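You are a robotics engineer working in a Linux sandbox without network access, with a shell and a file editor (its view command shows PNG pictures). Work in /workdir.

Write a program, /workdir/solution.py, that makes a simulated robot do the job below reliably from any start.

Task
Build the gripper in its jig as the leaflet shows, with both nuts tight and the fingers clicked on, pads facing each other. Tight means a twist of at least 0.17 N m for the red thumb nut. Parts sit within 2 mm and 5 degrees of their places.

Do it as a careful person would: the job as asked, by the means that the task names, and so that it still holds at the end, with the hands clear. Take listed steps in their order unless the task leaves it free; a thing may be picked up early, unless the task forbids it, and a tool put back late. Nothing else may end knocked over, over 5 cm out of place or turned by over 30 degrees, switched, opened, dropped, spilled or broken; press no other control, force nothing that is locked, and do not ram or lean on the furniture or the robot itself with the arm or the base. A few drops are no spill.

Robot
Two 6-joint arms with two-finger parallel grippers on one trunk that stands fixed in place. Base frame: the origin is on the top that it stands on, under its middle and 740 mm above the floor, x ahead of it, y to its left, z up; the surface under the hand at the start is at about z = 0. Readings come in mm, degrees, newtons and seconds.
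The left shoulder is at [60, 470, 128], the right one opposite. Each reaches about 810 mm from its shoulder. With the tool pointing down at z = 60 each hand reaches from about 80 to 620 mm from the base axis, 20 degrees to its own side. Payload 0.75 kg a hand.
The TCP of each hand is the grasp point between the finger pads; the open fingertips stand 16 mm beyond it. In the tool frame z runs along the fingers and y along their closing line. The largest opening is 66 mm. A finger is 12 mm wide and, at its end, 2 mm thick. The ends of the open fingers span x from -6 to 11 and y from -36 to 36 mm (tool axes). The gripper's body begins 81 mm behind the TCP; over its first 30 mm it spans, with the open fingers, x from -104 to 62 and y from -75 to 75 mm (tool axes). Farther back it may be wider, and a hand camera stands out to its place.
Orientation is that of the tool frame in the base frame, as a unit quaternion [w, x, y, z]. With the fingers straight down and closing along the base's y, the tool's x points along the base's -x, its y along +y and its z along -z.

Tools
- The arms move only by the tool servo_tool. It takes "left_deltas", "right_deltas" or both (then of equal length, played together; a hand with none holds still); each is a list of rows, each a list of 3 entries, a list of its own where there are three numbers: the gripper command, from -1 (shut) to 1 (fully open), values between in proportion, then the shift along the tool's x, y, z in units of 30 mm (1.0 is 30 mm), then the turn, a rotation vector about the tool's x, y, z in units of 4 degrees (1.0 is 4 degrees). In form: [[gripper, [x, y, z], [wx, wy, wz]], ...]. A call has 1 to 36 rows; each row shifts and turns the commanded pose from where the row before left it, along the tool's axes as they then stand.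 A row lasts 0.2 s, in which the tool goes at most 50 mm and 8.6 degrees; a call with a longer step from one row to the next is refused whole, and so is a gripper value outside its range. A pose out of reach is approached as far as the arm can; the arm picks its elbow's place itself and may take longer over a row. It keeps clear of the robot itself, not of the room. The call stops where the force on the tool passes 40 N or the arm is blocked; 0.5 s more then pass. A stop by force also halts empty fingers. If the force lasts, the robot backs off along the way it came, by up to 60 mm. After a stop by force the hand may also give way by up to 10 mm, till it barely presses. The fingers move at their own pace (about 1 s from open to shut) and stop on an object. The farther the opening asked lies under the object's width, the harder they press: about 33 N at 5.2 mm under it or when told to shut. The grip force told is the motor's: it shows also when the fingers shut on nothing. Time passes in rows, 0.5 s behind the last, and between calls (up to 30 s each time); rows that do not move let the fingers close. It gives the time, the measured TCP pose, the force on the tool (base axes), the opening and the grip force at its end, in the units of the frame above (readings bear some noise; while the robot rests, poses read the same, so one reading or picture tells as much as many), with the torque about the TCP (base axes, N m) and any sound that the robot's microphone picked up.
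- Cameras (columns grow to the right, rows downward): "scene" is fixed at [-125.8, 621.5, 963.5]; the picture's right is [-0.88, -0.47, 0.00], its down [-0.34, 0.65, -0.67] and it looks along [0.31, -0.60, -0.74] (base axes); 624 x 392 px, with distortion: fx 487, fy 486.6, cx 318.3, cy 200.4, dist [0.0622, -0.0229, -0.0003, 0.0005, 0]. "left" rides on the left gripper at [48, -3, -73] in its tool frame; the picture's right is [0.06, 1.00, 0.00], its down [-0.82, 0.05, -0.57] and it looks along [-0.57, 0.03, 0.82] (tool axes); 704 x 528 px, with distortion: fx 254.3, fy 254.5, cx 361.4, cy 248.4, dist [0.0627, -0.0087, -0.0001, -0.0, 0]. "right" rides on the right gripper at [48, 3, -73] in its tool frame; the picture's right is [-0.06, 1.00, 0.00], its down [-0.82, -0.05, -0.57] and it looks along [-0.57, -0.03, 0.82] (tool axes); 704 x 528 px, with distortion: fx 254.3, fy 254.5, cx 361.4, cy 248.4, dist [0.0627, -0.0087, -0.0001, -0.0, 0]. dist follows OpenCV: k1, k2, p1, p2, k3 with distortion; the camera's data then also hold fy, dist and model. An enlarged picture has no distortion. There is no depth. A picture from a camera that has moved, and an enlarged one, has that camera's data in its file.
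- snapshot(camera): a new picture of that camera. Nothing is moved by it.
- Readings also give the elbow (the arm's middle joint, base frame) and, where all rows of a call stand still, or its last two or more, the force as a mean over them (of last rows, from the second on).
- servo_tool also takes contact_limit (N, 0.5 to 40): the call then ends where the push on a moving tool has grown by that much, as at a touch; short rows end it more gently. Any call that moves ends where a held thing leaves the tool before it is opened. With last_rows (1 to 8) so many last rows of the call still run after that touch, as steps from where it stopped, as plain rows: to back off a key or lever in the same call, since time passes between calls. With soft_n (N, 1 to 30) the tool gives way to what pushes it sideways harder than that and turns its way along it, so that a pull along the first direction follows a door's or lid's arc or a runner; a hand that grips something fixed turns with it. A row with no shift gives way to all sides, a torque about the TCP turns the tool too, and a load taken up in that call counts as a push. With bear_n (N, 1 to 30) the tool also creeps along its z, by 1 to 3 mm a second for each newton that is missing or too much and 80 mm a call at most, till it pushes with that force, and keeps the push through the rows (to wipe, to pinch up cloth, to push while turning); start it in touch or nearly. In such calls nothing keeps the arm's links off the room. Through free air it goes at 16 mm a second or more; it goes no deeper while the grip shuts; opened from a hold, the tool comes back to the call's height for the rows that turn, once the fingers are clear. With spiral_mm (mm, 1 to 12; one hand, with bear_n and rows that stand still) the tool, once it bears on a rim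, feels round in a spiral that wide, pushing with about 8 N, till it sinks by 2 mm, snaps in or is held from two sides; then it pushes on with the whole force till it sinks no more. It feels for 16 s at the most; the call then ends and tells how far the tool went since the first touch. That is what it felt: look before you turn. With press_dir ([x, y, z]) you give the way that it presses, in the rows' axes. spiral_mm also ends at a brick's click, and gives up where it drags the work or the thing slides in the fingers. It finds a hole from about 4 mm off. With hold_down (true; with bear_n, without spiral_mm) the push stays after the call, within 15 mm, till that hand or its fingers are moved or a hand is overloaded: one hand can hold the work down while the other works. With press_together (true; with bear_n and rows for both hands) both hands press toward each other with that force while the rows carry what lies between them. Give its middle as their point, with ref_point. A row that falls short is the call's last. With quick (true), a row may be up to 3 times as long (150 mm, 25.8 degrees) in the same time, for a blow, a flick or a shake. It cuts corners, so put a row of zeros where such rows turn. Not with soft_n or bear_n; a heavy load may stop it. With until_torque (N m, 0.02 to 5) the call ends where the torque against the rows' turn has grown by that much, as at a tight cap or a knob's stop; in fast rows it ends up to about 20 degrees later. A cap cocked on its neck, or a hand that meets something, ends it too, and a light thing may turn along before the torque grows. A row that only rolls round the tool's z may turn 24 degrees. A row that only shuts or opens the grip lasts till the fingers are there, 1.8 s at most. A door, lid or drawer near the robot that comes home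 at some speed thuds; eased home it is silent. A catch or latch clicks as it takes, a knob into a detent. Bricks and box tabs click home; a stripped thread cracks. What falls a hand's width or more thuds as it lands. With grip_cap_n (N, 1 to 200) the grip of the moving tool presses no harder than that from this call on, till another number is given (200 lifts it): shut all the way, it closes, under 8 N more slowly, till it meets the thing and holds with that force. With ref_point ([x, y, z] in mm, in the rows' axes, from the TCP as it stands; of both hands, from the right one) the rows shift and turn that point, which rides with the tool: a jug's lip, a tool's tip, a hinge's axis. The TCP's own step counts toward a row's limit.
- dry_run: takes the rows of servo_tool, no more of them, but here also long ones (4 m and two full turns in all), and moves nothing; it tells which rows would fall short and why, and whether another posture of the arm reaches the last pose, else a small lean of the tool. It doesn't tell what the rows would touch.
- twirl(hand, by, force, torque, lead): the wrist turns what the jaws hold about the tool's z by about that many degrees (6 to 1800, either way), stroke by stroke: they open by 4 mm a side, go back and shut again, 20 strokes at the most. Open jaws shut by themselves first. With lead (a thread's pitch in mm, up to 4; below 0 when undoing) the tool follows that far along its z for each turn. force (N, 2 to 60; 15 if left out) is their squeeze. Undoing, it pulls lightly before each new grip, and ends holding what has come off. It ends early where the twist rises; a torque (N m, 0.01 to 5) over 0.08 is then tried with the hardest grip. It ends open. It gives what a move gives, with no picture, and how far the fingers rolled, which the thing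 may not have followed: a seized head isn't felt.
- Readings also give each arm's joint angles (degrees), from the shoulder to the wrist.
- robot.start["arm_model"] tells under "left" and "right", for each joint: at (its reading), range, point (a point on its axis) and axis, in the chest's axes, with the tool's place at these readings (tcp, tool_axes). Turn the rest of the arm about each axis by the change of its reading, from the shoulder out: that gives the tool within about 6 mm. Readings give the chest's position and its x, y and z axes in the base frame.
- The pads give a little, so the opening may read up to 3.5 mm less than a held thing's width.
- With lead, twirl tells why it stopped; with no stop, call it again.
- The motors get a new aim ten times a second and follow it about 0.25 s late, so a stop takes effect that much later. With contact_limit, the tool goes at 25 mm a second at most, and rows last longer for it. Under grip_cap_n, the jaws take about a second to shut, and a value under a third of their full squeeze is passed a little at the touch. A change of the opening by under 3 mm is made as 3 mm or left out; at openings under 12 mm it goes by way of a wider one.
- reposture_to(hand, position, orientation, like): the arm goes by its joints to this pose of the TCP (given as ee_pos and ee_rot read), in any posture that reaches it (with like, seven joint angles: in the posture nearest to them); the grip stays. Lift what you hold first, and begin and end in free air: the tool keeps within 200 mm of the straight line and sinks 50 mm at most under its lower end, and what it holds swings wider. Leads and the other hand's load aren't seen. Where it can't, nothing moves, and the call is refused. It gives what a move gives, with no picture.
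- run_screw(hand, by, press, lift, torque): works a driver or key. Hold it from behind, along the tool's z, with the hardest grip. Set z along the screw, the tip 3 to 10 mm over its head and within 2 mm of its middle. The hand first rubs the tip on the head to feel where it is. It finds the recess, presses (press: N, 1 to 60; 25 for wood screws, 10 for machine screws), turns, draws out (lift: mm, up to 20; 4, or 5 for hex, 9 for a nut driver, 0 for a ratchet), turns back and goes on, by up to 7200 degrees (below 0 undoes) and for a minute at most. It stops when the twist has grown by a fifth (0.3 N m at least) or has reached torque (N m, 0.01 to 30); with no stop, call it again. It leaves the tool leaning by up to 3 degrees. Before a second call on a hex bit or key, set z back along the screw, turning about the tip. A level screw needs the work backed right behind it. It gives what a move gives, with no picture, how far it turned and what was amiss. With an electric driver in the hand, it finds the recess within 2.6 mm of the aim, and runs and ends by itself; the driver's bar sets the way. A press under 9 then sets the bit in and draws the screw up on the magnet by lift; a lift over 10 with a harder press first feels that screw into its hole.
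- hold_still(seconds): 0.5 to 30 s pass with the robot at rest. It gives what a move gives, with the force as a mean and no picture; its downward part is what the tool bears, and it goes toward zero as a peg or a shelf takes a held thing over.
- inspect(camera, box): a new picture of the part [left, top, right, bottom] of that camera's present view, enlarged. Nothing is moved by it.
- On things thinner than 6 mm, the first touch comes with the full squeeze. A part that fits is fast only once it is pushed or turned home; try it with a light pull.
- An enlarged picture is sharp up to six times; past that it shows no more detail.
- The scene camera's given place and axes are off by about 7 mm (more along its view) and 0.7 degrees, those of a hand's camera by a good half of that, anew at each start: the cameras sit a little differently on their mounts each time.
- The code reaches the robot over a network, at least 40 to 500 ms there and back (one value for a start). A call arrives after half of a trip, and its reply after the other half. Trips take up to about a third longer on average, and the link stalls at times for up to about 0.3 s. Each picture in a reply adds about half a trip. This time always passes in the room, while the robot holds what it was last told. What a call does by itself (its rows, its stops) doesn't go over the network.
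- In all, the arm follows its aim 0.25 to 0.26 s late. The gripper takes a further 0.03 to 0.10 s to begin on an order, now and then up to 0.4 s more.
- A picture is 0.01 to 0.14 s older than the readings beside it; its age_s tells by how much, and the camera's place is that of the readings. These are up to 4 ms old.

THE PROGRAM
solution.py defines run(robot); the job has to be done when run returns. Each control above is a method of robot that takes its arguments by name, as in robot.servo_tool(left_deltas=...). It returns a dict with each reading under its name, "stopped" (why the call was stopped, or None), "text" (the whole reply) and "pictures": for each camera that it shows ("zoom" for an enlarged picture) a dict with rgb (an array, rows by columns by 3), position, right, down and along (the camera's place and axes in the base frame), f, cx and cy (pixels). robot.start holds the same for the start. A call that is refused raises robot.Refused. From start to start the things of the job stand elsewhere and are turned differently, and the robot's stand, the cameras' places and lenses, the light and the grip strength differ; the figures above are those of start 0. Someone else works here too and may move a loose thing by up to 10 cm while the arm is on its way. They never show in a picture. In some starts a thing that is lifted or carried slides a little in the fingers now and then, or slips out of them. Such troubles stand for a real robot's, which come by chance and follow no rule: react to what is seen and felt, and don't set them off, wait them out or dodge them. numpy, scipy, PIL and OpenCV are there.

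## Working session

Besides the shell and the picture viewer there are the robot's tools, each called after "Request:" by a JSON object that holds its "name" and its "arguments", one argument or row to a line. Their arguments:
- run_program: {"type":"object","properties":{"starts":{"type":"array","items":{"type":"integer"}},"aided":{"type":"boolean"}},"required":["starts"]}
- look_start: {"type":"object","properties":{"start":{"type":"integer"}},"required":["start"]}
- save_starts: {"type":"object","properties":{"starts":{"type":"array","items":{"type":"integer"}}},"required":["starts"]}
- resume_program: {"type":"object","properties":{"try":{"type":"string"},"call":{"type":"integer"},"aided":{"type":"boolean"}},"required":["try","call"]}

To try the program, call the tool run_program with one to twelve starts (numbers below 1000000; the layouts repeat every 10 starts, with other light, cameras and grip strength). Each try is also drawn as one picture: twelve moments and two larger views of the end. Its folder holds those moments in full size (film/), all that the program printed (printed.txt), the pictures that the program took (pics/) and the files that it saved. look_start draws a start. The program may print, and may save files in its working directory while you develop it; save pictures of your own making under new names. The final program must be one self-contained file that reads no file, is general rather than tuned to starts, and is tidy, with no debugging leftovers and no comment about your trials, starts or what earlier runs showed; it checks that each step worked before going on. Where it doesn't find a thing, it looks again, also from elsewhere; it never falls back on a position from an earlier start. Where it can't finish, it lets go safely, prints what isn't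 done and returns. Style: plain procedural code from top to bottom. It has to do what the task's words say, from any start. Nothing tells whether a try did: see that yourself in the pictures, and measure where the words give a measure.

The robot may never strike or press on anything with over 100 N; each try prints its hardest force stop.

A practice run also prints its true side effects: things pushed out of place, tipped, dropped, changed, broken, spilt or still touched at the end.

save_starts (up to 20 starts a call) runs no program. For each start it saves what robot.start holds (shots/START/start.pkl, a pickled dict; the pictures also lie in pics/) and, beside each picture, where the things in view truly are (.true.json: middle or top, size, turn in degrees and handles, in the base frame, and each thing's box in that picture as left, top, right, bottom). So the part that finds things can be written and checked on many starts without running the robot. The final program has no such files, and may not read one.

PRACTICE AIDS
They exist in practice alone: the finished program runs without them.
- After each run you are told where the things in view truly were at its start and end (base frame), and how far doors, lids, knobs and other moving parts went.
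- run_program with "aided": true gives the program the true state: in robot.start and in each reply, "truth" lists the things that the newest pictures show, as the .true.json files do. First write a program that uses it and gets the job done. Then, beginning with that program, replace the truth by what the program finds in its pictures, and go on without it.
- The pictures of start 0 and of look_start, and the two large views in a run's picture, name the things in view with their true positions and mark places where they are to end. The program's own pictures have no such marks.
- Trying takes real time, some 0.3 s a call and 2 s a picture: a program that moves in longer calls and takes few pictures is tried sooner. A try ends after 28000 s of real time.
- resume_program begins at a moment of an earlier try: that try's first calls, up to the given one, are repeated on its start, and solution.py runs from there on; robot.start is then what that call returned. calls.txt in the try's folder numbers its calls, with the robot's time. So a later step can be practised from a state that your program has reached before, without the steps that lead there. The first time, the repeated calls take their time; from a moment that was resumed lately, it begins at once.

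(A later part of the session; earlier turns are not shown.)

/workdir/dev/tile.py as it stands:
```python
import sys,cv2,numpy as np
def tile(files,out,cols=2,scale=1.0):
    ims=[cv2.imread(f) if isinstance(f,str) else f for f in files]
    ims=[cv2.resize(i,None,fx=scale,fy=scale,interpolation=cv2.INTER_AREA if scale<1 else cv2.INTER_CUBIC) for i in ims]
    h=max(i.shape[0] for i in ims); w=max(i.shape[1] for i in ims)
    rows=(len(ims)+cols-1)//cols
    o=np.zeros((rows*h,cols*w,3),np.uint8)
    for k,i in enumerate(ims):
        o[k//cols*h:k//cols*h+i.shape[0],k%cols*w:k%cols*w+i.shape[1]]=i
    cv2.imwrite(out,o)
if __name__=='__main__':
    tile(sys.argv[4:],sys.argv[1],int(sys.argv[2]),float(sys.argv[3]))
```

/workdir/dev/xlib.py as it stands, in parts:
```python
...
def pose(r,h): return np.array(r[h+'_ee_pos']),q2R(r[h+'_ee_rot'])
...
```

View /workdir/v/a.png

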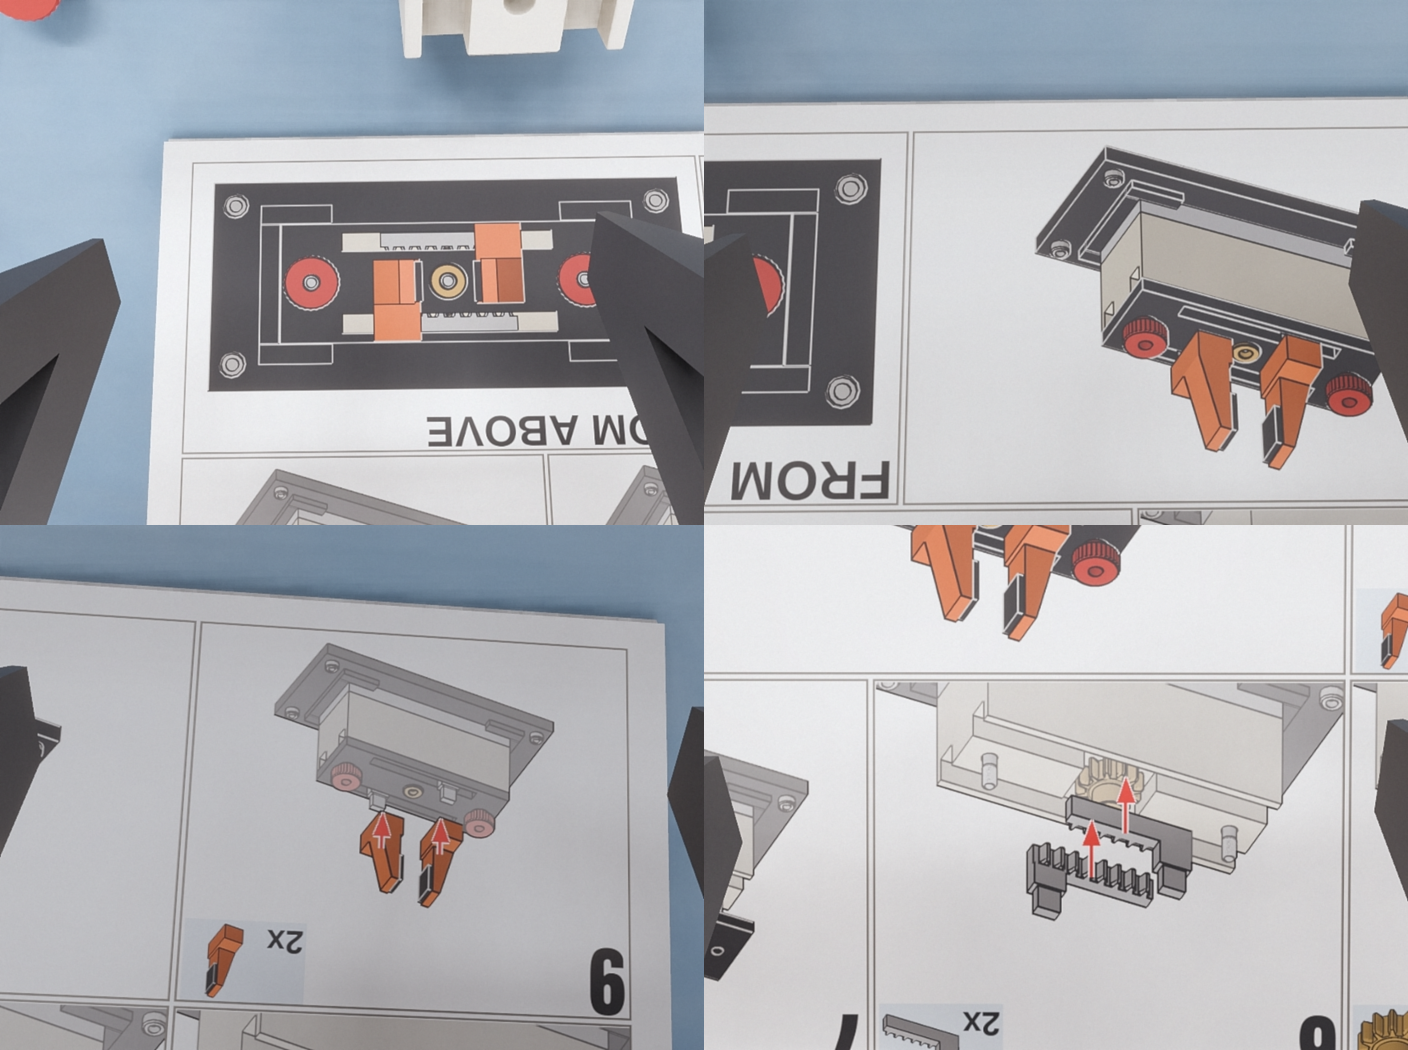

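View /workdir/v/b.png

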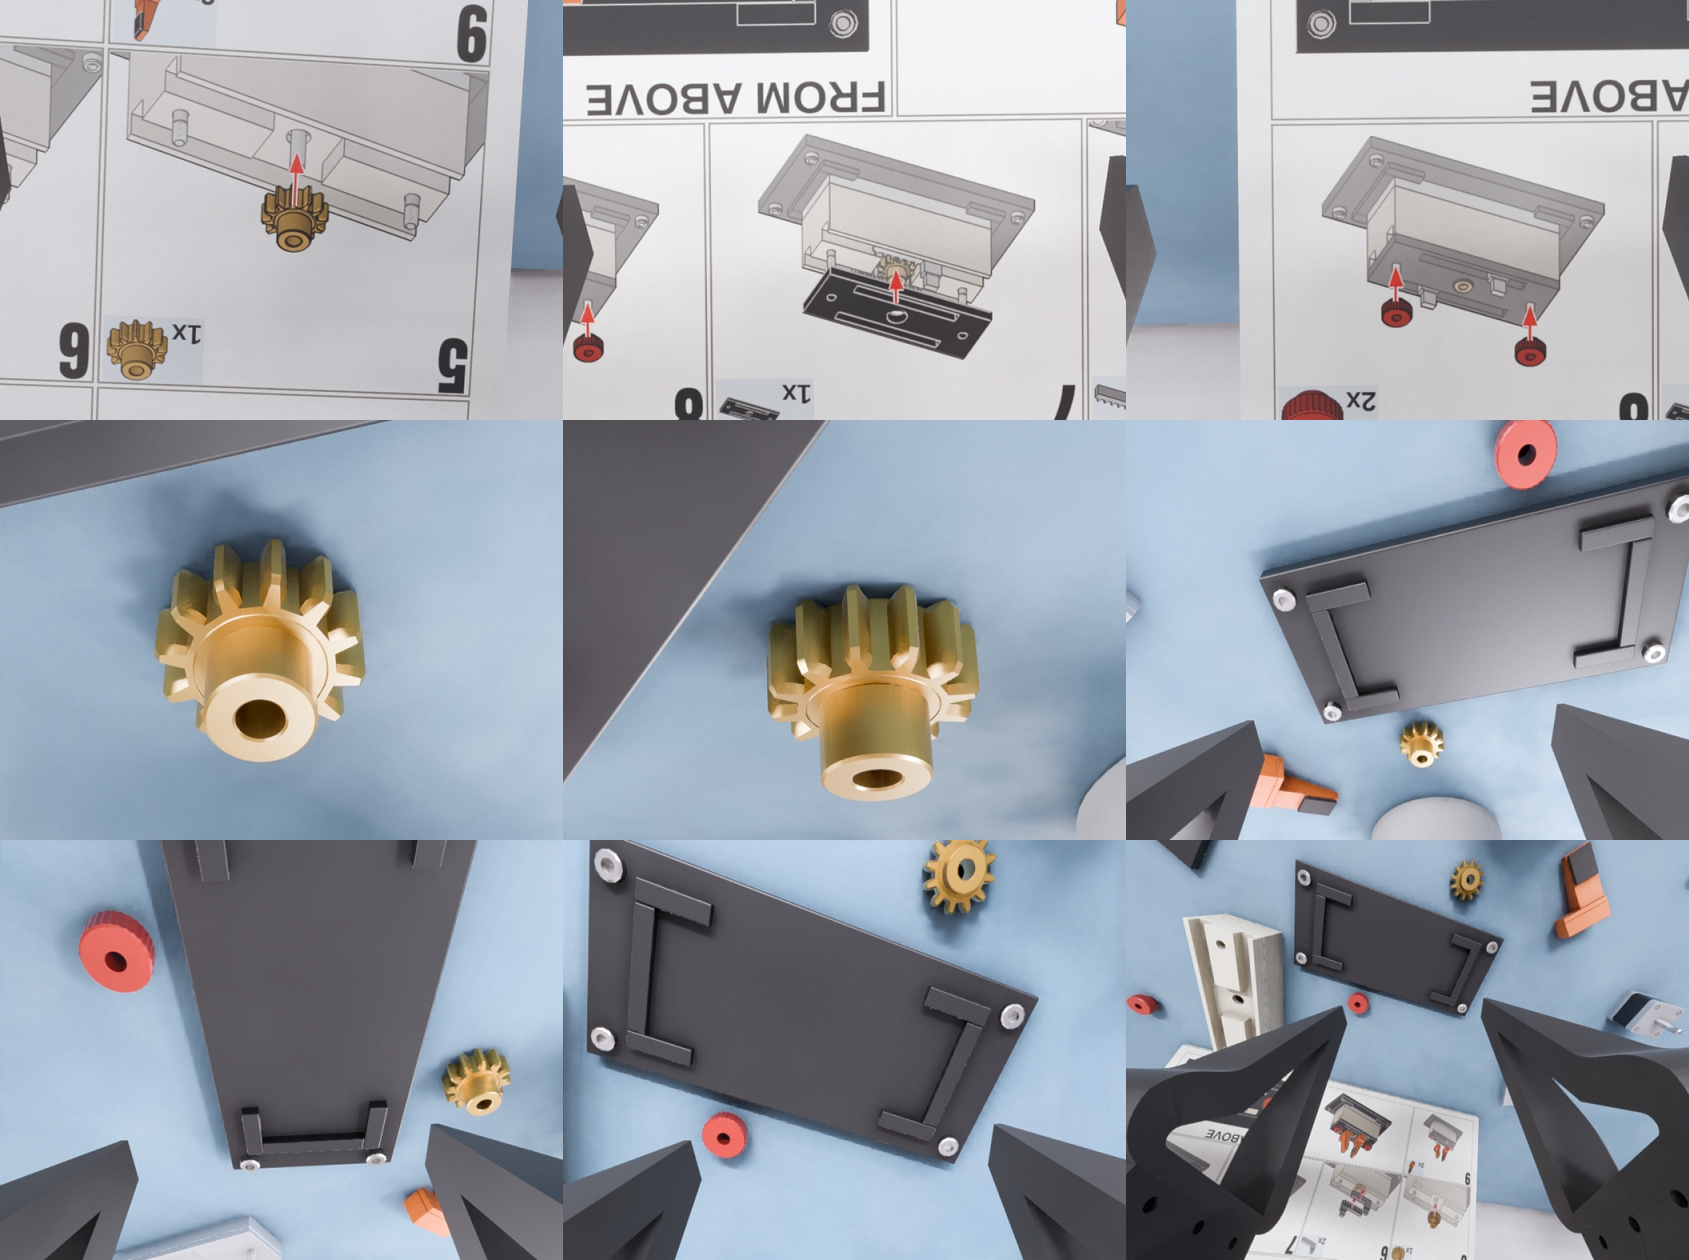

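```bash
cd /workdir/dev; cat > vis.py <<'E'
import numpy as np, cv2
from scipy.spatial import ConvexHull
from scipy.spatial.transform import Rotation
np.set_printoptions(precision=2,suppress=True,linewidth=200)

def frame(p=(0,0,0),R=np.eye(3)):
    T=np.eye(4); T[:3,:3]=R; T[:3,3]=p; return T
def spin(axis,deg): return frame(R=Rotation.from_euler(axis,deg,degrees=True).as_matrix())
def shift(x,y,z): return frame((x,y,z))
def inv(T): return frame(-T[:3,:3].T@T[:3,3],T[:3,:3].T)
def carry(T,P): return np.asarray(P,float)@T[:3,:3].T+T[:3,3]
def twist(v): return frame(v[:3],Rotation.from_rotvec(v[3:],degrees=True).as_matrix())
def untwist(T): return np.r_[T[:3,3],Rotation.from_matrix(T[:3,:3]).as_rotvec(degrees=True)]

def box(x0,x1,y0,y1,z0,z1): return np.array([(x,y,z) for x in (x0,x1) for y in (y0,y1) for z in (z0,z1)],float)
def disc(x,y,r,z,n=36):
    a=np.arange(n)*2*np.pi/n
    return np.c_[x+r*np.cos(a),y+r*np.sin(a),np.full(n,z)]
def turned(x,y,*rz): return np.vstack([disc(x,y,r,z) for r,z in rz])

def model(solids,rims=(),step=1.5):
    planes,first,edges=[],[],[]; off=0
    for pts in solids:
        H=ConvexHull(pts); first.append(sum(map(len,planes)))
        planes.append(np.unique(H.equations.round(4)+0.0,axis=0))
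        N=H.equations[:,:3]
        for i,k in np.ndindex(H.neighbors.shape):
            j=H.neighbors[i,k]
            if j>i and N[i]@N[j]<0.9999: edges.append((*(np.delete(H.simplices[i],k)+off),N[i],N[j],False))
        off+=len(pts)
    for pts,n in rims:
        for i in range(len(pts)): edges.append((off+i,off+(i+1)%len(pts),np.array(n,float),np.array(n,float),True))
        off+=len(pts)
    V=np.vstack(list(solids)+[r[0] for r in rims])
    rows=[]
    for a,b,n1,n2,rim in edges:
        L=np.linalg.norm(V[b]-V[a]); n=max(1,int(L/step))
        for t in (np.arange(n)+.5)/n: rows.append((a,b,t,*n1,*n2,rim,L/n))
    rows=np.array(rows); a,b=rows[:,0].astype(int),rows[:,1].astype(int); t=rows[:,2:3]
    m=dict(solids=solids,planes=np.vstack(planes),first=np.array(first))
    P=V[a]*(1-t)+V[b]*t; n1,n2=rows[:,3:6],rows[:,6:9]; rim=rows[:,9]>0
    def inside(Q): return (np.maximum.reduceat(Q@m['planes'][:,:3].T+m['planes'][:,3],m['first'],axis=1)<0).any(1)
    qa,qb,qc=inside(P+.1*(n1-n2)),inside(P+.1*(n2-n1)),inside(P+.1*(n1+n2))
    keep=rim|~(qa|qb|qc)|((n1*n2).sum(1)>.85)&~qc
    D=V[b]-V[a]; D/=np.linalg.norm(D,axis=1)[:,None]
    m.update(P=P[keep],D=D[keep],n1=n1[keep],n2=n2[keep],crease=(rim|((n1*n2).sum(1)<.85))[keep],len=rows[keep,10],abt=(a[keep],b[keep],t[keep]))
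    return m

def hidden(P,eye,m,T,grow=-0.06):
    Ti=inv(T); pl=m['planes']
    d0=carry(Ti,P)@pl[:,:3].T+pl[:,3]-grow; d1=pl[:,:3]@carry(Ti,eye)+pl[:,3]-grow
    with np.errstate(all='ignore'): t=d0/(d0-d1)
    enter=np.maximum.reduceat(np.where(d0>0,np.where(d1>0,2,t),0),m['first'],axis=1)
    leave=np.minimum.reduceat(np.where((d0<=0)&(d1>0),t,1),m['first'],axis=1)
    return (enter<leave).any(1)

def view(pic):
    R=Rotation.from_matrix(np.c_[pic['right'],pic['down'],pic['along']]).as_matrix()
    img=pic['rgb']; f=pic['f']; c=np.array([pic['cx'],pic['cy']])
    if 'dist' in pic:
        K=np.array([[f,0,c[0]],[0,pic['fy'],c[1]],[0,0,1]]); K2=K.copy(); K2[1,1]=f
        img=cv2.undistort(img,K,pic['dist'],None,K2)
    return dict(T=frame(pic['position'],R),f=f,c=c,rgb=img,img=cv2.GaussianBlur(np.log(img.astype(np.float32)+25),(0,0),.8))
def pixel(v,P): return P[...,:2]/P[...,2:]*v['f']+v['c']

def outline(v,m,T,others=()):
    """indices of the samples seen with the model at T (camera frame)"""
    eye=inv(T)[:3,3]; ray=eye-m['P']
    f1,f2=(ray*m['n1']).sum(1)>0,(ray*m['n2']).sum(1)>0
    P=carry(T,m['P']); u=pixel(v,P); h,w=v['img'].shape[:2]
    i=np.flatnonzero(((f1!=f2)|m['crease']&f1)&(P[:,2]>5)&(u>3).all(1)&(u<[w-4,h-4]).all(1))
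    if len(i): i=i[~hidden(P[i],np.zeros(3),m,T)]
    for o,To,grow in others:
        if len(i): i=i[~hidden(P[i],np.zeros(3),o,To,grow)]
    return i

def probe(v,P,D,reach):
    u=pixel(v,P); t=pixel(v,P+.1*D)-u; L=np.linalg.norm(t,axis=1); t/=L[:,None]+1e-9; n=np.c_[-t[:,1],t[:,0]]
    s=np.arange(-reach-2,reach+3.)
    prof=0
    for k in (-1.5,0,1.5):
        q=(u[:,None]+n[:,None]*s[:,None]+k*t[:,None]).astype(np.float32)
        prof=prof+cv2.remap(v['img'],q[...,0],q[...,1],cv2.INTER_LINEAR,borderMode=cv2.BORDER_REPLICATE)/3
    g=np.linalg.norm(prof[:,2:]-prof[:,:-2],axis=2)/2
    a,b,c=g[:,:-2],g[:,1:-1],g[:,2:]
    peak=(b>a)&(b>=c)
    at=s[2:-2]+np.where(peak,.5*(a-c)/np.minimum(a-2*b+c,-1e-9),0)
    return u,n,at,np.where(peak,b,0),L*10

def match(v,P,D,reach):
    u,n,at,g,L=probe(v,P,D,int(np.ceil(reach)))
    sc=np.where(g>.008,g/(g+.04),0)*np.exp(-.5*(at/(reach*.6))**2)
    k=sc.argmax(1); r=np.arange(len(k))
    gg=g[r,k]
    return u+n*at[r,k][:,None],n,np.where(sc[r,k]>0,gg/(gg+.03),0),L

def fit(v,m,T,others=(),reach=(12,8,5,3,3,2,2),sig=None):
    T0=T.copy(); sig=np.array([30,30,30,10,10,10.]) if sig is None else np.array(sig,float)
    for R in reach:
        i=outline(v,m,T,others)
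        if len(i)<8: return T,0
        q,n,w,L=match(v,carry(T,m['P'][i]),carry(T,m['P'][i]+m['D'][i])-carry(T,m['P'][i]),R)
        w0=np.minimum(m['len'][i]*L/5,1)
        for _ in range(4):
            P=carry(T,m['P'][i]); e=((q-pixel(v,P))*n).sum(1)
            G=np.c_[n,-(n*P[:,:2]).sum(1)/P[:,2]]*v['f']/P[:,2:]@T[:3,:3]
            J=np.c_[G,np.cross(m['P'][i],G)*np.pi/180]
            s=max(.5,R/4); W=w*w0/(1+(e/s)**2)**2/s**2/4
            d=np.linalg.solve(J.T@(J*W[:,None])+np.diag(sig**-2),J.T@(W*e)+untwist(inv(T)@T0)/sig**2)
            T=T@twist(d)
    return T,float((w0*(w>.3)*(np.abs(e)<1.2)).sum()/w0.sum())

def draw(v,items,others=(),k=1):
    im=cv2.resize(v['rgb'][:,:,::-1],None,fx=k,fy=k,interpolation=cv2.INTER_CUBIC)
    for j,(m,T) in enumerate(items):
        oth=[(a,b,-.06) for l,(a,b) in enumerate(items) if l!=j]+list(others)
        i=outline(v,m,T,oth)
        for u in pixel(v,carry(T,m['P'][i])): cv2.circle(im,tuple(np.round(((u+.5)*k-.5)*16).astype(int)),12,[(0,255,0),(255,0,255),(0,255,255),(255,255,0)][j%4],-1,cv2.LINE_AA,4)
    return im
E
cat > t3.py <<'E'
from vis import *
import pickle
from tile import tile
L=pickle.load(open('../runs/007_start0/log.pkl','rb'))
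for i,l in enumerate(L): print(i,l['tag'],l['hand'],round(l['pic']['f']),l['pic']['cx'],l['pic']['cy'],l['pic']['rgb'].shape,l['box'],l['read'][l['hand']+'_finger_gap'])
tile([L[i]['pic']['rgb'][:,:,::-1] for i in (1,5,9,11,0,8)],'../v/a.png',2,1)
E
python3 t3.py
```

```text
0 fing right 254 361.4 248.4 (528, 704, 3) None 65.9
1 fingz right 692 355.5 344.2 (525, 704, 3) [230, 120, 490, 315] 65.9
2 fing right 254 361.4 248.4 (528, 704, 3) None 48.1
3 fingz right 692 355.5 344.2 (525, 704, 3) [230, 120, 490, 315] 48.1
4 fing right 254 361.4 248.4 (528, 704, 3) None 32.9
5 fingz right 692 355.5 344.2 (525, 704, 3) [230, 120, 490, 315] 32.9
6 fing right 254 361.4 248.4 (528, 704, 3) None 20.0
7 fingz right 692 355.5 344.2 (525, 704, 3) [230, 120, 490, 315] 20.0
8 fing right 254 361.4 248.4 (528, 704, 3) None 10.0
9 fingz right 692 355.5 344.2 (525, 704, 3) [230, 120, 490, 315] 10.0
10 fing right 254 361.4 248.4 (528, 704, 3) None 0.0
11 fingz right 692 355.5 344.2 (525, 704, 3) [230, 120, 490, 315] 0.0
12 above right 567 354.8 366.0 (525, 704, 3) [200, 80, 520, 320] 65.5
13 above right 745 354.5 353.7 (525, 704, 3) [240.34999999999997, 126.28571428571428, 481.65000000000003, 307.7142857142857] 65.5
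14 done right 928 355.2 376.9 (525, 704, 3) [264.48, 144.42857142857144, 457.52, 289.57142857142856] 65.5
15 9 left 928 355.2 376.9 (525, 704, 3) [264.48, 144.42857142857144, 457.52, 289.57142857142856] 65.9
16 6 right 1011 355.3 387.3 (525, 704, 3) [272.5233333333333, 150.47619047619048, 449.4766666666667, 283.5238095238095] 65.5
17 5 left 1011 355.3 387.3 (525, 704, 3) [272.5233333333333, 150.47619047619048, 449.4766666666667, 283.5238095238095] 65.9
18 7 right 1011 355.3 387.3 (525, 704, 3) [272.5233333333333, 150.47619047619048, 449.4766666666667, 283.5238095238095] 65.5
19 8 right 1011 355.3 387.3 (525, 704, 3) [272.5233333333333, 150.47619047619048, 449.4766666666667, 283.5238095238095] 65.5
20 pinion right 1496 354.3 544.7 (525, 704, 3) [301, 155, 421, 245] 65.5
21 pinion right 1496 354.3 544.7 (525, 704, 3) [301, 155, 421, 245] 65.5
22 jig right 572 352.7 463.7 (525, 704, 3) [201, 35, 521, 275] 65.5
23 jig right 572 352.7 463.7 (525, 704, 3) [201, 35, 521, 275] 65.5
24 jig right 572 352.7 463.7 (525, 704, 3) [201, 35, 521, 275] 65.5
25 full right 266 360.1 247.9 (525, 704, 3) [0, 0, 704, 528] 65.5
```

View /workdir/v/a.png

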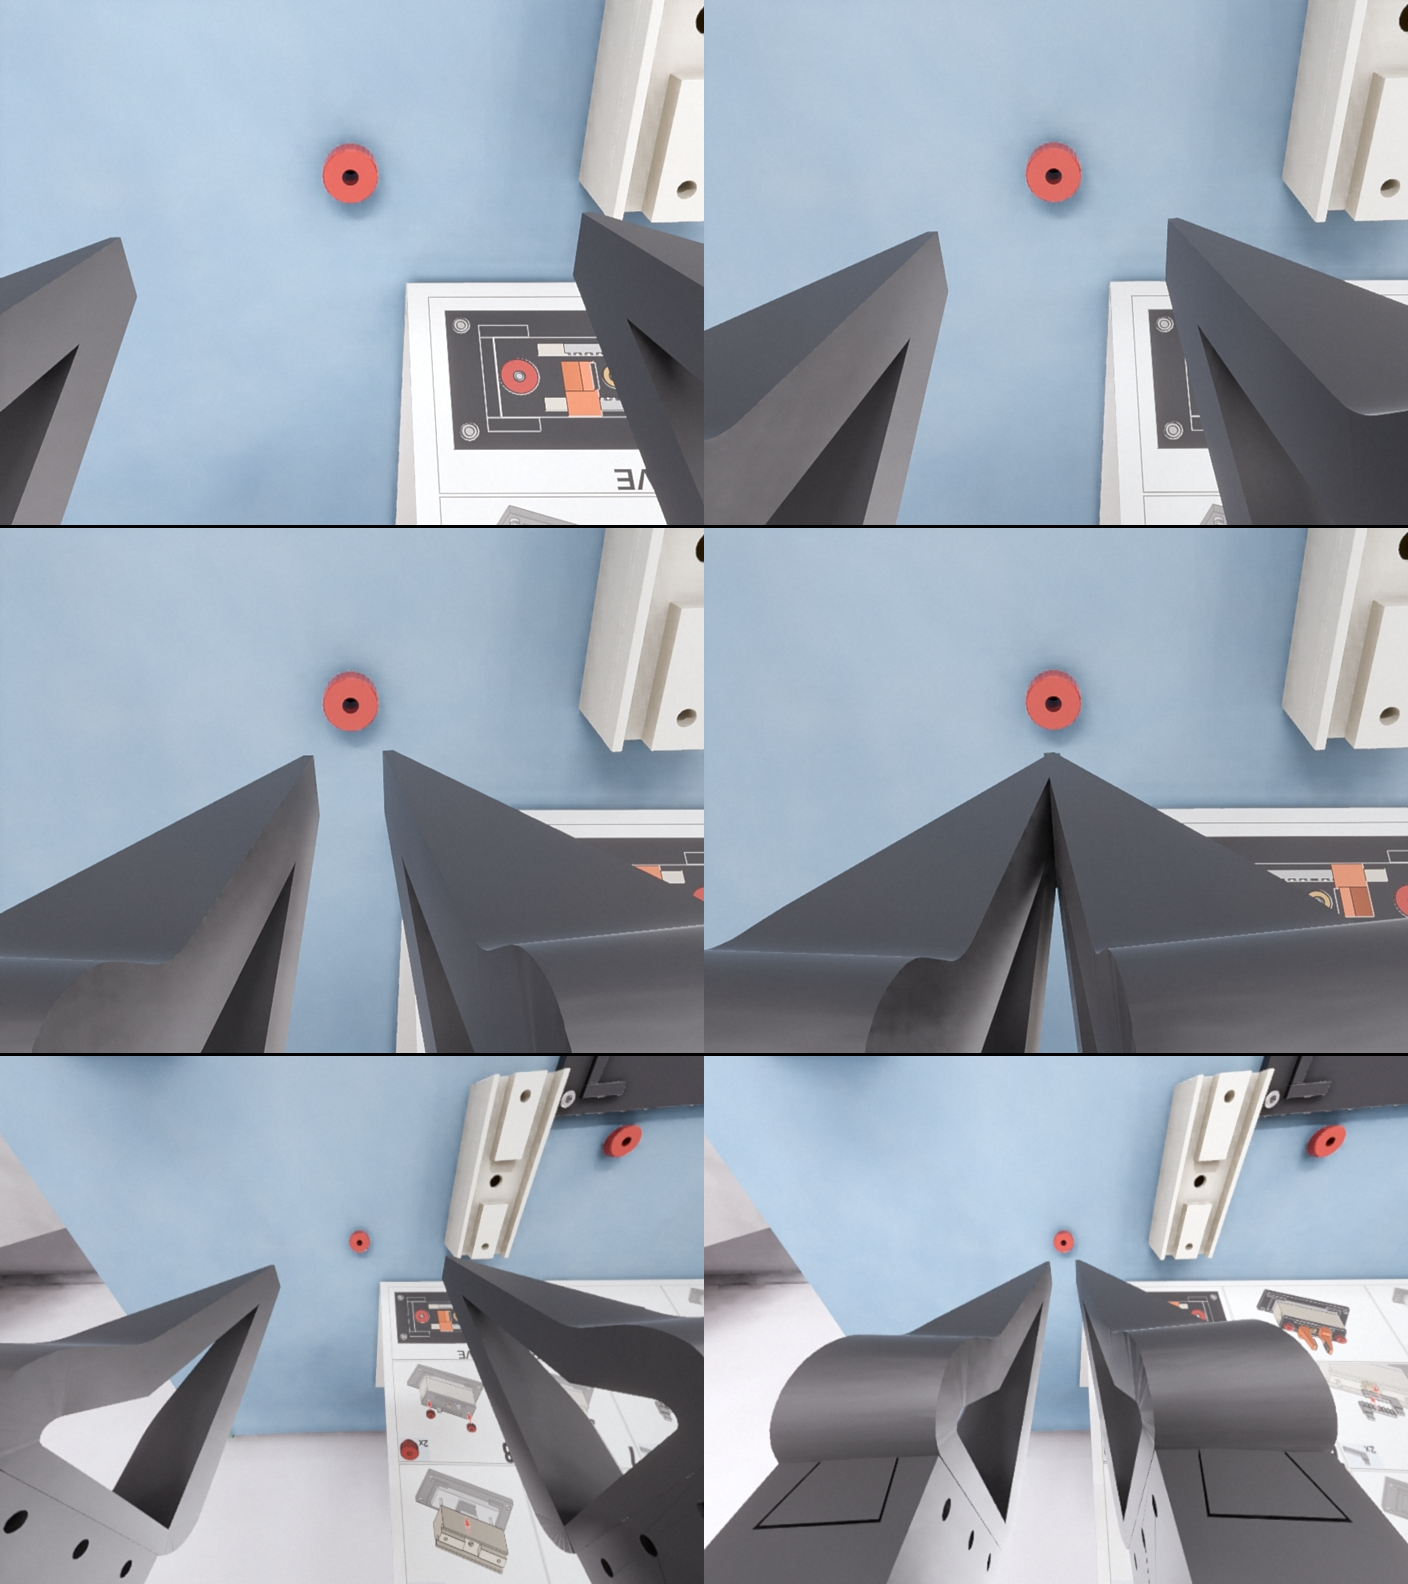

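```bash
cd /workdir/dev; cat > t4.py <<'E'
from vis import *
from xlib import pose
import pickle
L=pickle.load(open('../runs/007_start0/log.pkl','rb'))
def camtool(l):
    v=view(l['pic']); return v,inv(frame(*pose(l['read'],l['hand'])))@v['T']
for l in L[:26:2]: print(l['hand'],untwist(camtool(l)[1]))
def tri(obs,side):
    A=[];b=[]
    for i,u in obs:
        v,C=camtool(L[i]); gap=L[i]['read']['right_finger_gap']
        d=C[:3,:3]@np.r_[(np.array(u)-v['c'])/v['f'],1]; d/=np.linalg.norm(d); o=C[:3,3]-[0,side*gap/2,0]
        Pm=np.eye(3)-np.outer(d,d); A.append(Pm); b.append(Pm@o)
    return np.linalg.lstsq(np.vstack(A),np.hstack(b),rcond=None)[0]
print('tip+',tri([(1,(120,237)),(9,(313,227))],-1),tri([(1,(583,213)),(9,(383,223))],1))
print('tip-',tri([(1,(136,296)),(9,(319,288))],-1),tri([(1,(573,275)),(9,(385,283))],1))
print('apex',tri([(1,(80,344)),(9,(295,334))],-1),tri([(1,(626,319)),(9,(401,328))],1))
im=np.hstack([view(L[i]['pic'])['rgb'][150:,:,::-1] for i in (0,4)]); im2=np.hstack([view(L[i]['pic'])['rgb'][150:,:,::-1] for i in (2,8)])
cv2.imwrite('../v/a.png',np.vstack([im,im2]))
E
python3 t4.py
```

```text
right [ 48.61   3.38 -72.36 -26.94 -28.62  90.22]
right [ 48.57   3.42 -72.45 -26.91 -28.62  90.23]
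right [ 48.68   3.23 -72.25 -26.98 -28.62  90.16]
right [ 48.63   3.37 -72.24 -26.96 -28.63  90.17]
right [ 48.53   3.18 -72.25 -26.93 -28.54  90.14]
right [ 48.29   3.13 -72.34 -26.92 -28.56  90.18]
right [ 48.65   3.95 -71.8  -27.07 -28.57  89.99]
right [ 48.83   4.34 -72.44 -26.9  -28.56  90.16]
right [ 48.57   3.91 -72.42 -26.98 -28.53  90.25]
right [ 48.88   4.24 -72.45 -26.99 -28.55  90.28]
right [ 46.89   2.37 -71.74 -26.92 -28.52  90.16]
right [ 46.61   2.45 -72.63 -26.8  -28.21  90.09]
right [ 48.18   3.72 -72.44 -26.85 -28.59  90.25]
tip+ [ 5.77 -0.39 18.18] [ 6.09 -0.41 17.27]
tip- [-4.09 -0.4  17.92] [-4.03 -0.46 17.79]
apex [-0.76 -2.44  0.83] [-0.23  1.05 -0.13]
```

View /workdir/v/a.png

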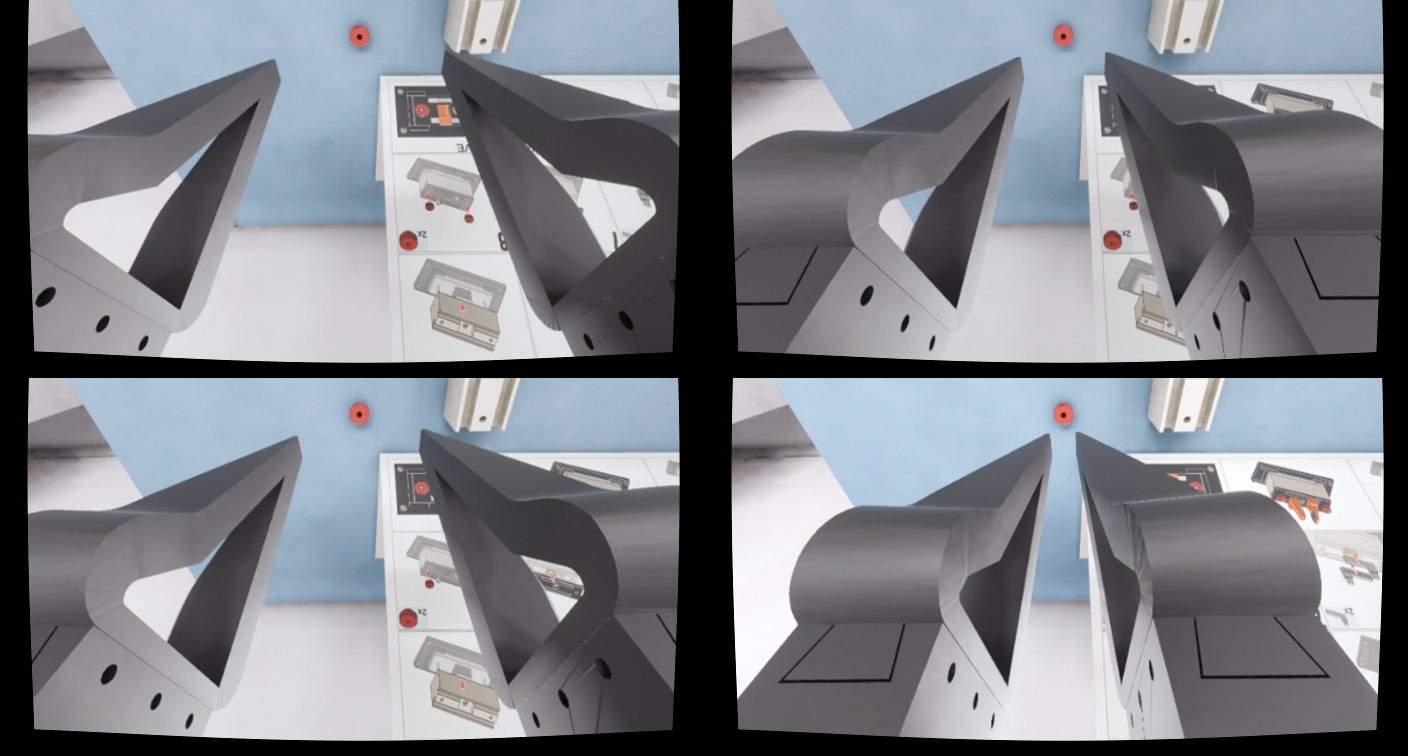

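```bash
cd /workdir/dev; cat >> t4.py <<'E'
print('winbot',tri([(0,(180,458)),(8,(303,456))],-1))
print('low',tri([(0,(190,478)),(8,(308,480))],-1))
print('bend',tri([(4,(232,283)),(8,(291,282))],-1))
print('bumpin',tri([(0,(63,372)),(8,(257,366))],-1))
print('bumpout',tri([(4,(144,365)),(8,(235,362))],-1))
print('sq',tri([(4,(84,453)),(8,(187,452))],-1),tri([(4,(112,398)),(8,(199,396))],-1))
print('outer bend',tri([(4,(150,281)),(8,(208,279))],-1))
def jaw(s):
    a=np.array([(5.2,0,17.5),(-5.2,0,17.5),(5.2,2,17.5),(-5.2,2,17.5),(19,0,-38),(19,17,-38),(-24,0,-62),(-24,24,-62),(19,0,-62),(19,24,-62)],float)
    b=np.array([(x,y,z) for x,z in ((17,-36),(25,-40),(31,-47),(31,-62),(10,-62)) for y in (0,24)],float)
    return model([a*[1,s,1],b*[1,s,1]])
ims=[]
for i in (0,4,8,5):
    v,C=camtool(L[i]); g=L[i]['read']['right_finger_gap']
    ims.append(draw(v,[(jaw(s),inv(C)@shift(0,s*g/2,0)) for s in (1,-1)])[:525])
from tile import tile
tile(ims,'../v/a.png')
E
python3 t4.py | tail -7
```

```text
winbot [-20.39  -8.78 -52.75]
low [-27.14  -8.46 -54.96]
bend [ 16.55  -7.06 -36.39]
bumpin [ 16.06  -8.11 -52.96]
bumpout [ 20.54  -8.78 -54.99]
sq [ 16.81 -12.04 -62.67] [ 16.3  -14.12 -56.79]
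outer bend [ 17.77 -22.84 -36.  ]
```

View /workdir/v/a.png

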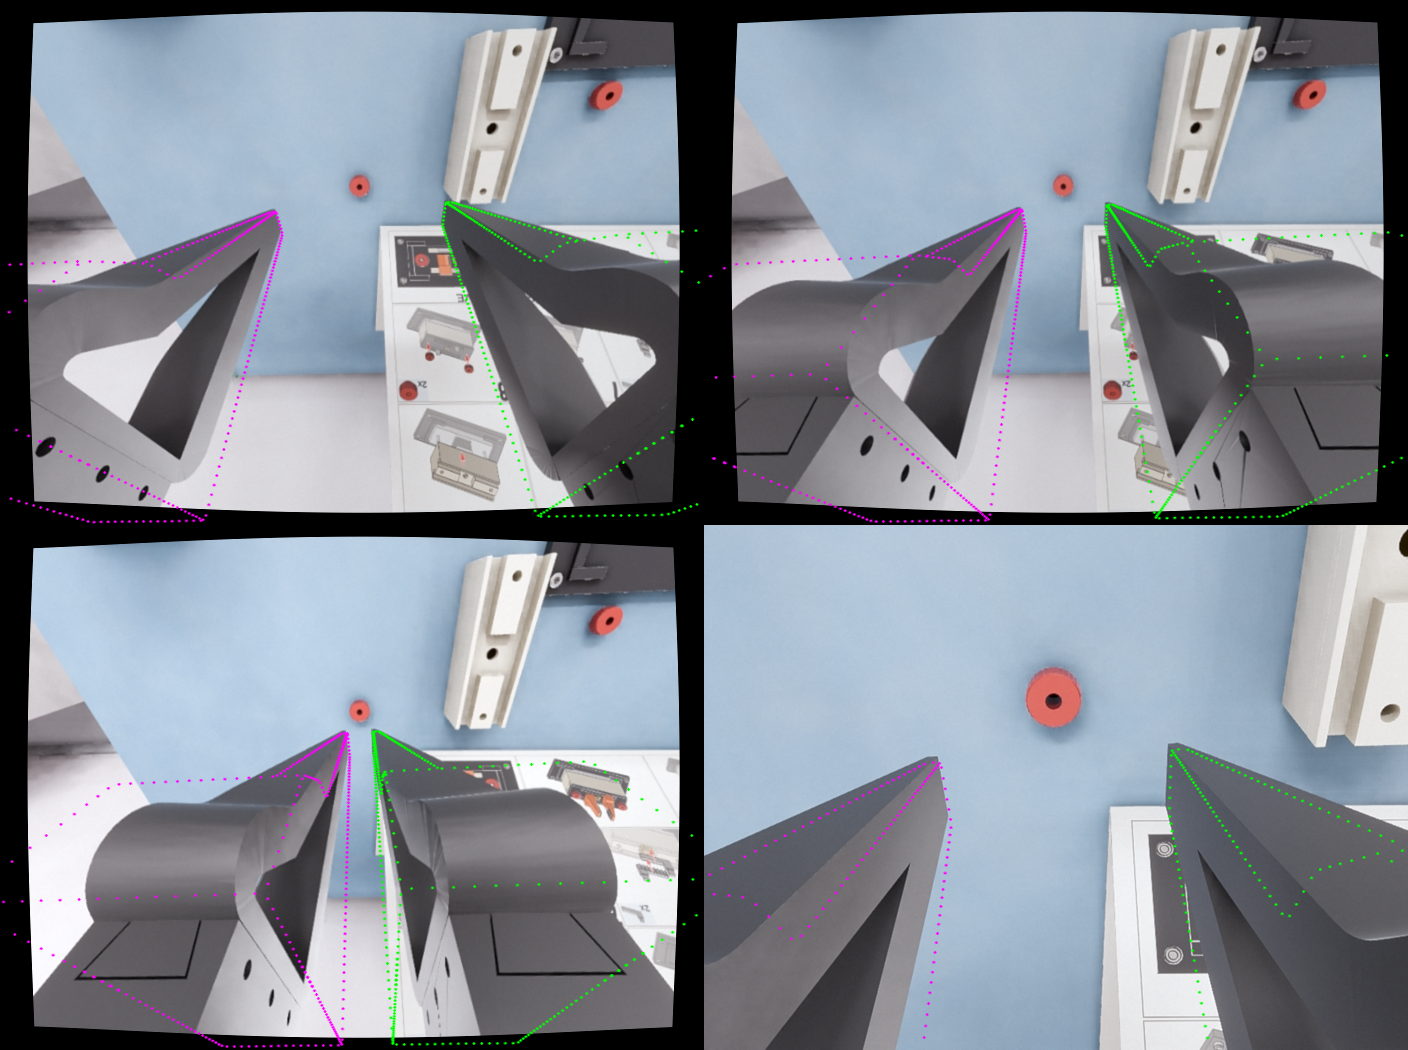

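```bash
cd /workdir/dev; cat >> vis.py <<'E'

def search(v,m,T,span,yaws=(0,),others=(),local=np.eye(4),cells=12):
    step=span/cells
    k=min(1,1.5/(step*v['f']/T[2,3]))
    img=cv2.resize(v['img'],None,fx=k,fy=k,interpolation=cv2.INTER_AREA)
    gx,gy=cv2.Sobel(img,-1,1,0)/8,cv2.Sobel(img,-1,0,1)/8
    a=np.arange(8)*np.pi/8
    g=np.array([np.linalg.norm(gx*np.cos(b)+gy*np.sin(b),axis=2) for b in a])
    g=np.maximum(g-.8*np.roll(g,4,0),0); g=g/(g+.03)
    g=np.array([cv2.GaussianBlur(x,(0,0),.8)-cv2.blur(x,(11,11))*.7 for x in g])
    s=np.arange(-cells,cells+1)*step; off=np.array([(x,y,0) for x in s for y in s])
    best=(-9,T)
    for yaw in yaws:
        Tm=T@spin('z',yaw)@local
        i=outline(v,m,Tm,others)
        if len(i)<8: continue
        P=carry(Tm,m['P'][i]); t=pixel(v,P+.1*m['D'][i]@Tm[:3,:3].T)-pixel(v,P)
        w=np.cumsum(np.linalg.norm(t,axis=1)*m['len'][i]); j=np.searchsorted(w,(np.arange(200)+.5)/200*w[-1])
        b=np.round((np.arctan2(t[j,1],t[j,0])+np.pi/2)/np.pi*8).astype(int)%8
        u=np.round((pixel(v,P[j]+(off@T[:3,:3].T)[:,None])+.5)*k-.5).astype(int)
        ok=(u>=0).all(2)&(u[...,0]<g.shape[2])&(u[...,1]<g.shape[1]); u[~ok]=0
        sc=(g[b,u[...,1],u[...,0]]*ok).mean(1)
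        if sc.max()>best[0]: best=(sc.max(),T@shift(*off[sc.argmax()])@spin('z',yaw))
    return best[1],best[0]
E
cat > shapes.py <<'E'
from vis import *
def rsq(h,r,z0,z1):
    a=np.radians(np.arange(0,91,22.5)); q=np.c_[h-r+r*np.cos(a),h-r+r*np.sin(a)]
    return np.array([(sx*x,sy*y,z) for x,y in q for sx in(1,-1) for sy in(1,-1) for z in(z0,z1)])
def rect(x0,x1,y0,y1,z): return np.array([(x0,y0,z),(x1,y0,z),(x1,y1,z),(x0,y1,z)],float)
UP=(0,0,1)
def plate(L=65,W=24,H=8,sx=54,sr=3,top=72,tr=2,pk=18):
    return [box(-L,L,-W,W,0,H)]+[turned(s*sx,0,(sr,H-1),(sr,top-(sr-tr)),(tr,top)) for s in(1,-1)],[(rect(-pk,pk,-pk,pk,H),UP)]
def motor(h=17.5,r=3,z1=5,z2=28,H=33,h2=17,sr=3,top=55,tr=2):
    return [rsq(h,r,0,z1),rsq(h2,r,z1-1,z2+1),rsq(h,r,z2,H),turned(0,0,(sr,H-1),(sr,top-(sr-tr)),(tr,top))],[]
def body(L=65,W=24,F=35,H=44.5,wi=20,iy=10,ix=15,sx=54,hr=3.3,cr=5):
    return [box(-L,L,-W,W,0,F)]+[box(-L,L,s*wi,s*W,F-1,H) for s in(1,-1)]+[box(s*ix,s*L,-iy,iy,F-1,H) for s in(1,-1)],[(disc(s*sx,0,hr,H),UP) for s in(1,-1)]+[(disc(0,0,cr,F),UP)]
def cover(L=65,W=24,H=8,sx=54,hr=3.3,cr=7.5,x1=42,y0=13,y1=20.5):
    return [box(-L,L,-y0,y0,0,H)]+[box(-L,L,s*y1,s*W,0,H) for s in(1,-1)]+[box(s*x1,s*L,-W,W,0,H) for s in(1,-1)],[(disc(s*sx,0,hr,H),UP) for s in(1,-1)]+[(disc(0,0,cr,H),UP)]
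def jig(L=90,W=45,H=6,fx=65.5,fy=24.5,t=8,fz=10,x0=45,sx=82,sy=36,sr=4.5,sz=10):
    S=[box(-L,L,-W,W,0,H)]
    for s in(1,-1):
        S.append(box(s*fx,s*(fx+t),-fy-1,fy+1,H-1,fz))
        for u in(1,-1): S+=[box(s*x0,s*(fx+t),u*fy,u*(fy+t),H-1,fz),turned(s*sx,u*sy,(sr,H-1),(sr,sz))]
    return S,[]
def nut(R=10.8,r=10,z0=4,z1=13.2,H=14,hr=3.2,br=6.5):
    return [turned(0,0,(br,0),(br,z0+1)),turned(0,0,(R,z0),(R,z1),(r,H))],[(disc(0,0,hr,H),UP)]
def pinion(R=13.6,r0=9.4,w0=1.6,w1=.6,zt=7,H0=9,wt=.4,Rt=12.5,hub=6.5,H=20,hr=3.05):
    S=[turned(0,0,(r0,0),(r0,H0)),turned(0,0,(hub,H0-1),(hub,H))]
    t=np.array([(x,s*w,z) for x,w,z in((r0-.6,w0,0),(R,w1,0),(r0-.6,w0,zt),(R,w1,zt),(r0-.6,wt*2,H0),(Rt,wt,H0)) for s in(1,-1)])
    return S+[carry(spin('z',30*k),t) for k in range(12)],[(disc(0,0,hr,H),UP)]
def rack(L=26.5,yb=5,y0=-.5,H=9,yt=-5,w0=2.2,w1=.7,zt=7,wt=.4,ytt=-4,pitch=6.283,px0=12.5,py0=-1.2,pz=20,tx0=14.5,tx1=24.5,ty0=-.4,ty1=4.2,top=32,t0=0):
    t=np.array([(s*w,y,z) for y,w,z in((y0+.3,w0,0),(yt,w1,0),(y0+.3,w0,zt),(yt,w1,zt),(y0+.3,wt*3,H),(ytt,wt,H)) for s in(1,-1)])
    return [box(-L,L,y0,yb,0,H),box(px0,L,py0,yb,H-.01,pz),box(tx0,tx1,ty0,ty1,pz-1,top)]+[t+[(k-3.5)*pitch+t0,0,0] for k in range(8)],[]
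def finger(x0=-8,x1=9,y0=-9,y1=24,Hb=16,bw=9,H=58,xt=-3,zk=19,pt=2,pw=8,pz0=33,pz1=57,kx0=-5,kx1=5,ky0=14.5,ky1=19.5):
    blade=np.array([(x,s*bw,z) for x,z in((x0,Hb-1),(x1,Hb-1),(x1,zk),(xt,H),(x0,H)) for s in(1,-1)])
    return [box(x0,x1,y0,y1,0,Hb),blade,box(x0-pt,x0+1,-pw,pw,pz0,pz1)],[(rect(kx0,kx1,ky0,ky1,0),(0,0,-1))]
def jaw(tw=5,tt=1.5,x1=16.5,yi=6,yo=22,x2=-27,y2=8):
    a=np.array([(tw,0,16),(-tw,0,16),(tw,tt,16),(-tw,tt,16),(x1,yi,-36),(x1+1,yo,-36),(x2,y2,-55),(x2,26,-55),(x1,8.5,-62),(x1,26,-62),(-24,9,-62),(-24,26,-62)],float)
    b=np.array([(x,y,z) for x,z in ((16,-37),(21,-43),(22,-50),(19,-64),(10,-64)) for y in (8,26)],float)
    return [a,b],[]
JAW={s:model([p*[1,s,1] for p in jaw()[0]]) for s in(1,-1)}
E
cat > pfit.py <<'E'
from shapes import *
import pickle,inspect,sys
from xlib import pose
from tile import tile
CAMT={'right':frame((48.5,3.3,-72.3),Rotation.from_rotvec([-26.95,-28.6,90.2],degrees=True).as_matrix())}
def logs(*names): return sum([pickle.load(open(f'../runs/{n}/log.pkl','rb')) for n in names],[])
def jaws(l,v):
    C=inv(frame(*pose(l['read'],l['hand'])))@v['T']; g=l['read'][l['hand']+'_finger_gap']
    return [(JAW[s],inv(C)@shift(0,s*g/2,0),2.) for s in(1,-1)]
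def pfit(fn,views,free,p=None,reach=(10,8,6,5,4,3,3,2,2),step=1.,prior=2.):
    p=dict({k:v.default for k,v in inspect.signature(fn).parameters.items()},**(p or {}))
    def V(p):
        S,R=fn(**p); return np.vstack(list(S)+[r[0] for r in R])
    for R in reach:
        m=model(*fn(**p),step=step); a,b,t=m['abt']
        V0=V(p); dV=np.array([(V(dict(p,**{k:p[k]+.01}))-V0)/.01 for k in free]); dP=dV[:,a]*(1-t)+dV[:,b]*t
        ms=[]
        for w in views:
            i=outline(w['v'],m,w['T'],w['oth']); P=carry(w['T'],m['P'][i])
            ms.append((i,)+match(w['v'],P,m['D'][i]@w['T'][:3,:3].T,R))
        x=np.zeros(len(free))
        for it in range(4):
            n=len(free)+6*len(views); A=np.zeros((n,n)); B=np.zeros(n); A[:len(free),:len(free)]+=np.eye(len(free))/prior**2; B[:len(free)]-=x/prior**2
            for j,(w,(i,q,nn,wt,L)) in enumerate(zip(views,ms)):
                v,T=w['v'],w['T']; Pm=m['P'][i]+np.einsum('k,kij->ij',x,dP[:,i]); P=carry(T,Pm); e=((q-pixel(v,P))*nn).sum(1)
                G=np.c_[nn,-(nn*P[:,:2]).sum(1)/P[:,2]]*v['f']/P[:,2:]@T[:3,:3]
                J=np.c_[np.einsum('kij,ij->ik',dP[:,i],G),G,np.cross(Pm,G)*np.pi/180]
                w0=np.minimum(m['len'][i]*L/5,1); s=max(.5,R/4); W=wt*w0/(1+(e/s)**2)**2/s**2/4
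                ix=np.r_[:len(free),len(free)+6*j+np.arange(6)]
                A[np.ix_(ix,ix)]+=J.T@(J*W[:,None]); B[ix]+=J.T@(W*e); A[ix[-6:],ix[-6:]]+=1/np.array([9,9,9,4,4,4.])
                w['q']=(w0*(wt>.3)*(np.abs(e)<1.2)).sum()/w0.sum()
            d=np.linalg.solve(A,B); x+=d[:len(free)]
            for j,w in enumerate(views): w['T']=w['T']@twist(d[len(free)+6*j:][:6])
        for k,dx in zip(free,x): p[k]+=dx
    sd=np.sqrt(np.diag(np.linalg.inv(A)))
    print(fn.__name__,', '.join(f'{k}={p[k]:.2f}({s:.2f})' for k,s in zip(free,sd)),'q',np.array([w['q'] for w in views]))
    return p
def show(fn,p,views,out='../v/a.png',cols=3,scale=.8):
    m=model(*fn(**p),step=1.)
    tile([draw(w['v'],[(m,w['T'])],w['oth']) for w in views],out,cols,scale)
def setup(L,tag,fn,Tw,yaws=(0,),span=20,local=np.eye(4),p={},fitit=True):
    m=model(*fn(**p)); out=[]
    for l in L:
        if l['tag']!=tag or l['box'] is None: continue
        v=view(l['pic']); oth=jaws(l,v); T=inv(v['T'])@(Tw(l) if callable(Tw) else Tw)
        T,s=search(v,m,T,span,yaws,oth,local); T,s=search(v,m,T,span/4,(-4,-2,0,2,4),oth,local)
        T=T@local
        if fitit: T,q=fit(v,m,T,oth,reach=(16,12,8,8,5),sig=[10,10,10,3,3,3])
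        out.append(dict(v=v,T=T,oth=oth,l=l))
    return out
E
cat > t5.py <<'E'
from pfit import *
L=logs('006_start0','007_start0')
W=[]
vs=setup(L,'mounting plate',plate,shift(264,153,0)@spin('z',24),(-4,0,4)); p=pfit(plate,vs,['H','sx','sr','top','tr','pk']); W+=[(plate,p,w) for w in vs]
vs=setup(L,'gripper body',body,shift(258,-181,0),(-4,0,4)); p=pfit(body,vs,['F','H','wi','iy','ix','sx','hr','cr']); W+=[(body,p,w) for w in vs]
vs=setup(L,'slotted cover',cover,shift(113,-267,0)@spin('z',60),(-4,0,4)); p=pfit(cover,vs,['H','sx','hr','cr','x1','y0','y1']); W+=[(cover,p,w) for w in vs]
tile([draw(w['v'],[(model(*fn(**p)),w['T'])],w['oth']) for fn,p,w in W],'../v/a.png',3,.8)
E
time python3 t5.py
```

```text
plate H=12.70(0.32), sx=53.18(0.10), sr=2.85(0.03), top=75.89(0.50), tr=0.84(0.21), pk=17.82(0.05) q [0.9  0.88 0.88]
body F=33.79(0.19), H=44.03(0.16), wi=20.40(0.02), iy=10.00(0.02), ix=16.09(0.05), sx=53.09(0.08), hr=3.25(0.05), cr=4.92(0.08) q [0.98 0.5  0.9 ]
cover H=7.05(0.04), sx=53.26(0.10), hr=2.97(0.07), cr=7.47(0.08), x1=41.01(0.07), y0=12.62(0.03), y1=20.40(0.04) q [0.88 0.48 0.94]
real	0m14.240s
user	0m14.451s
sys	0m1.398s
```

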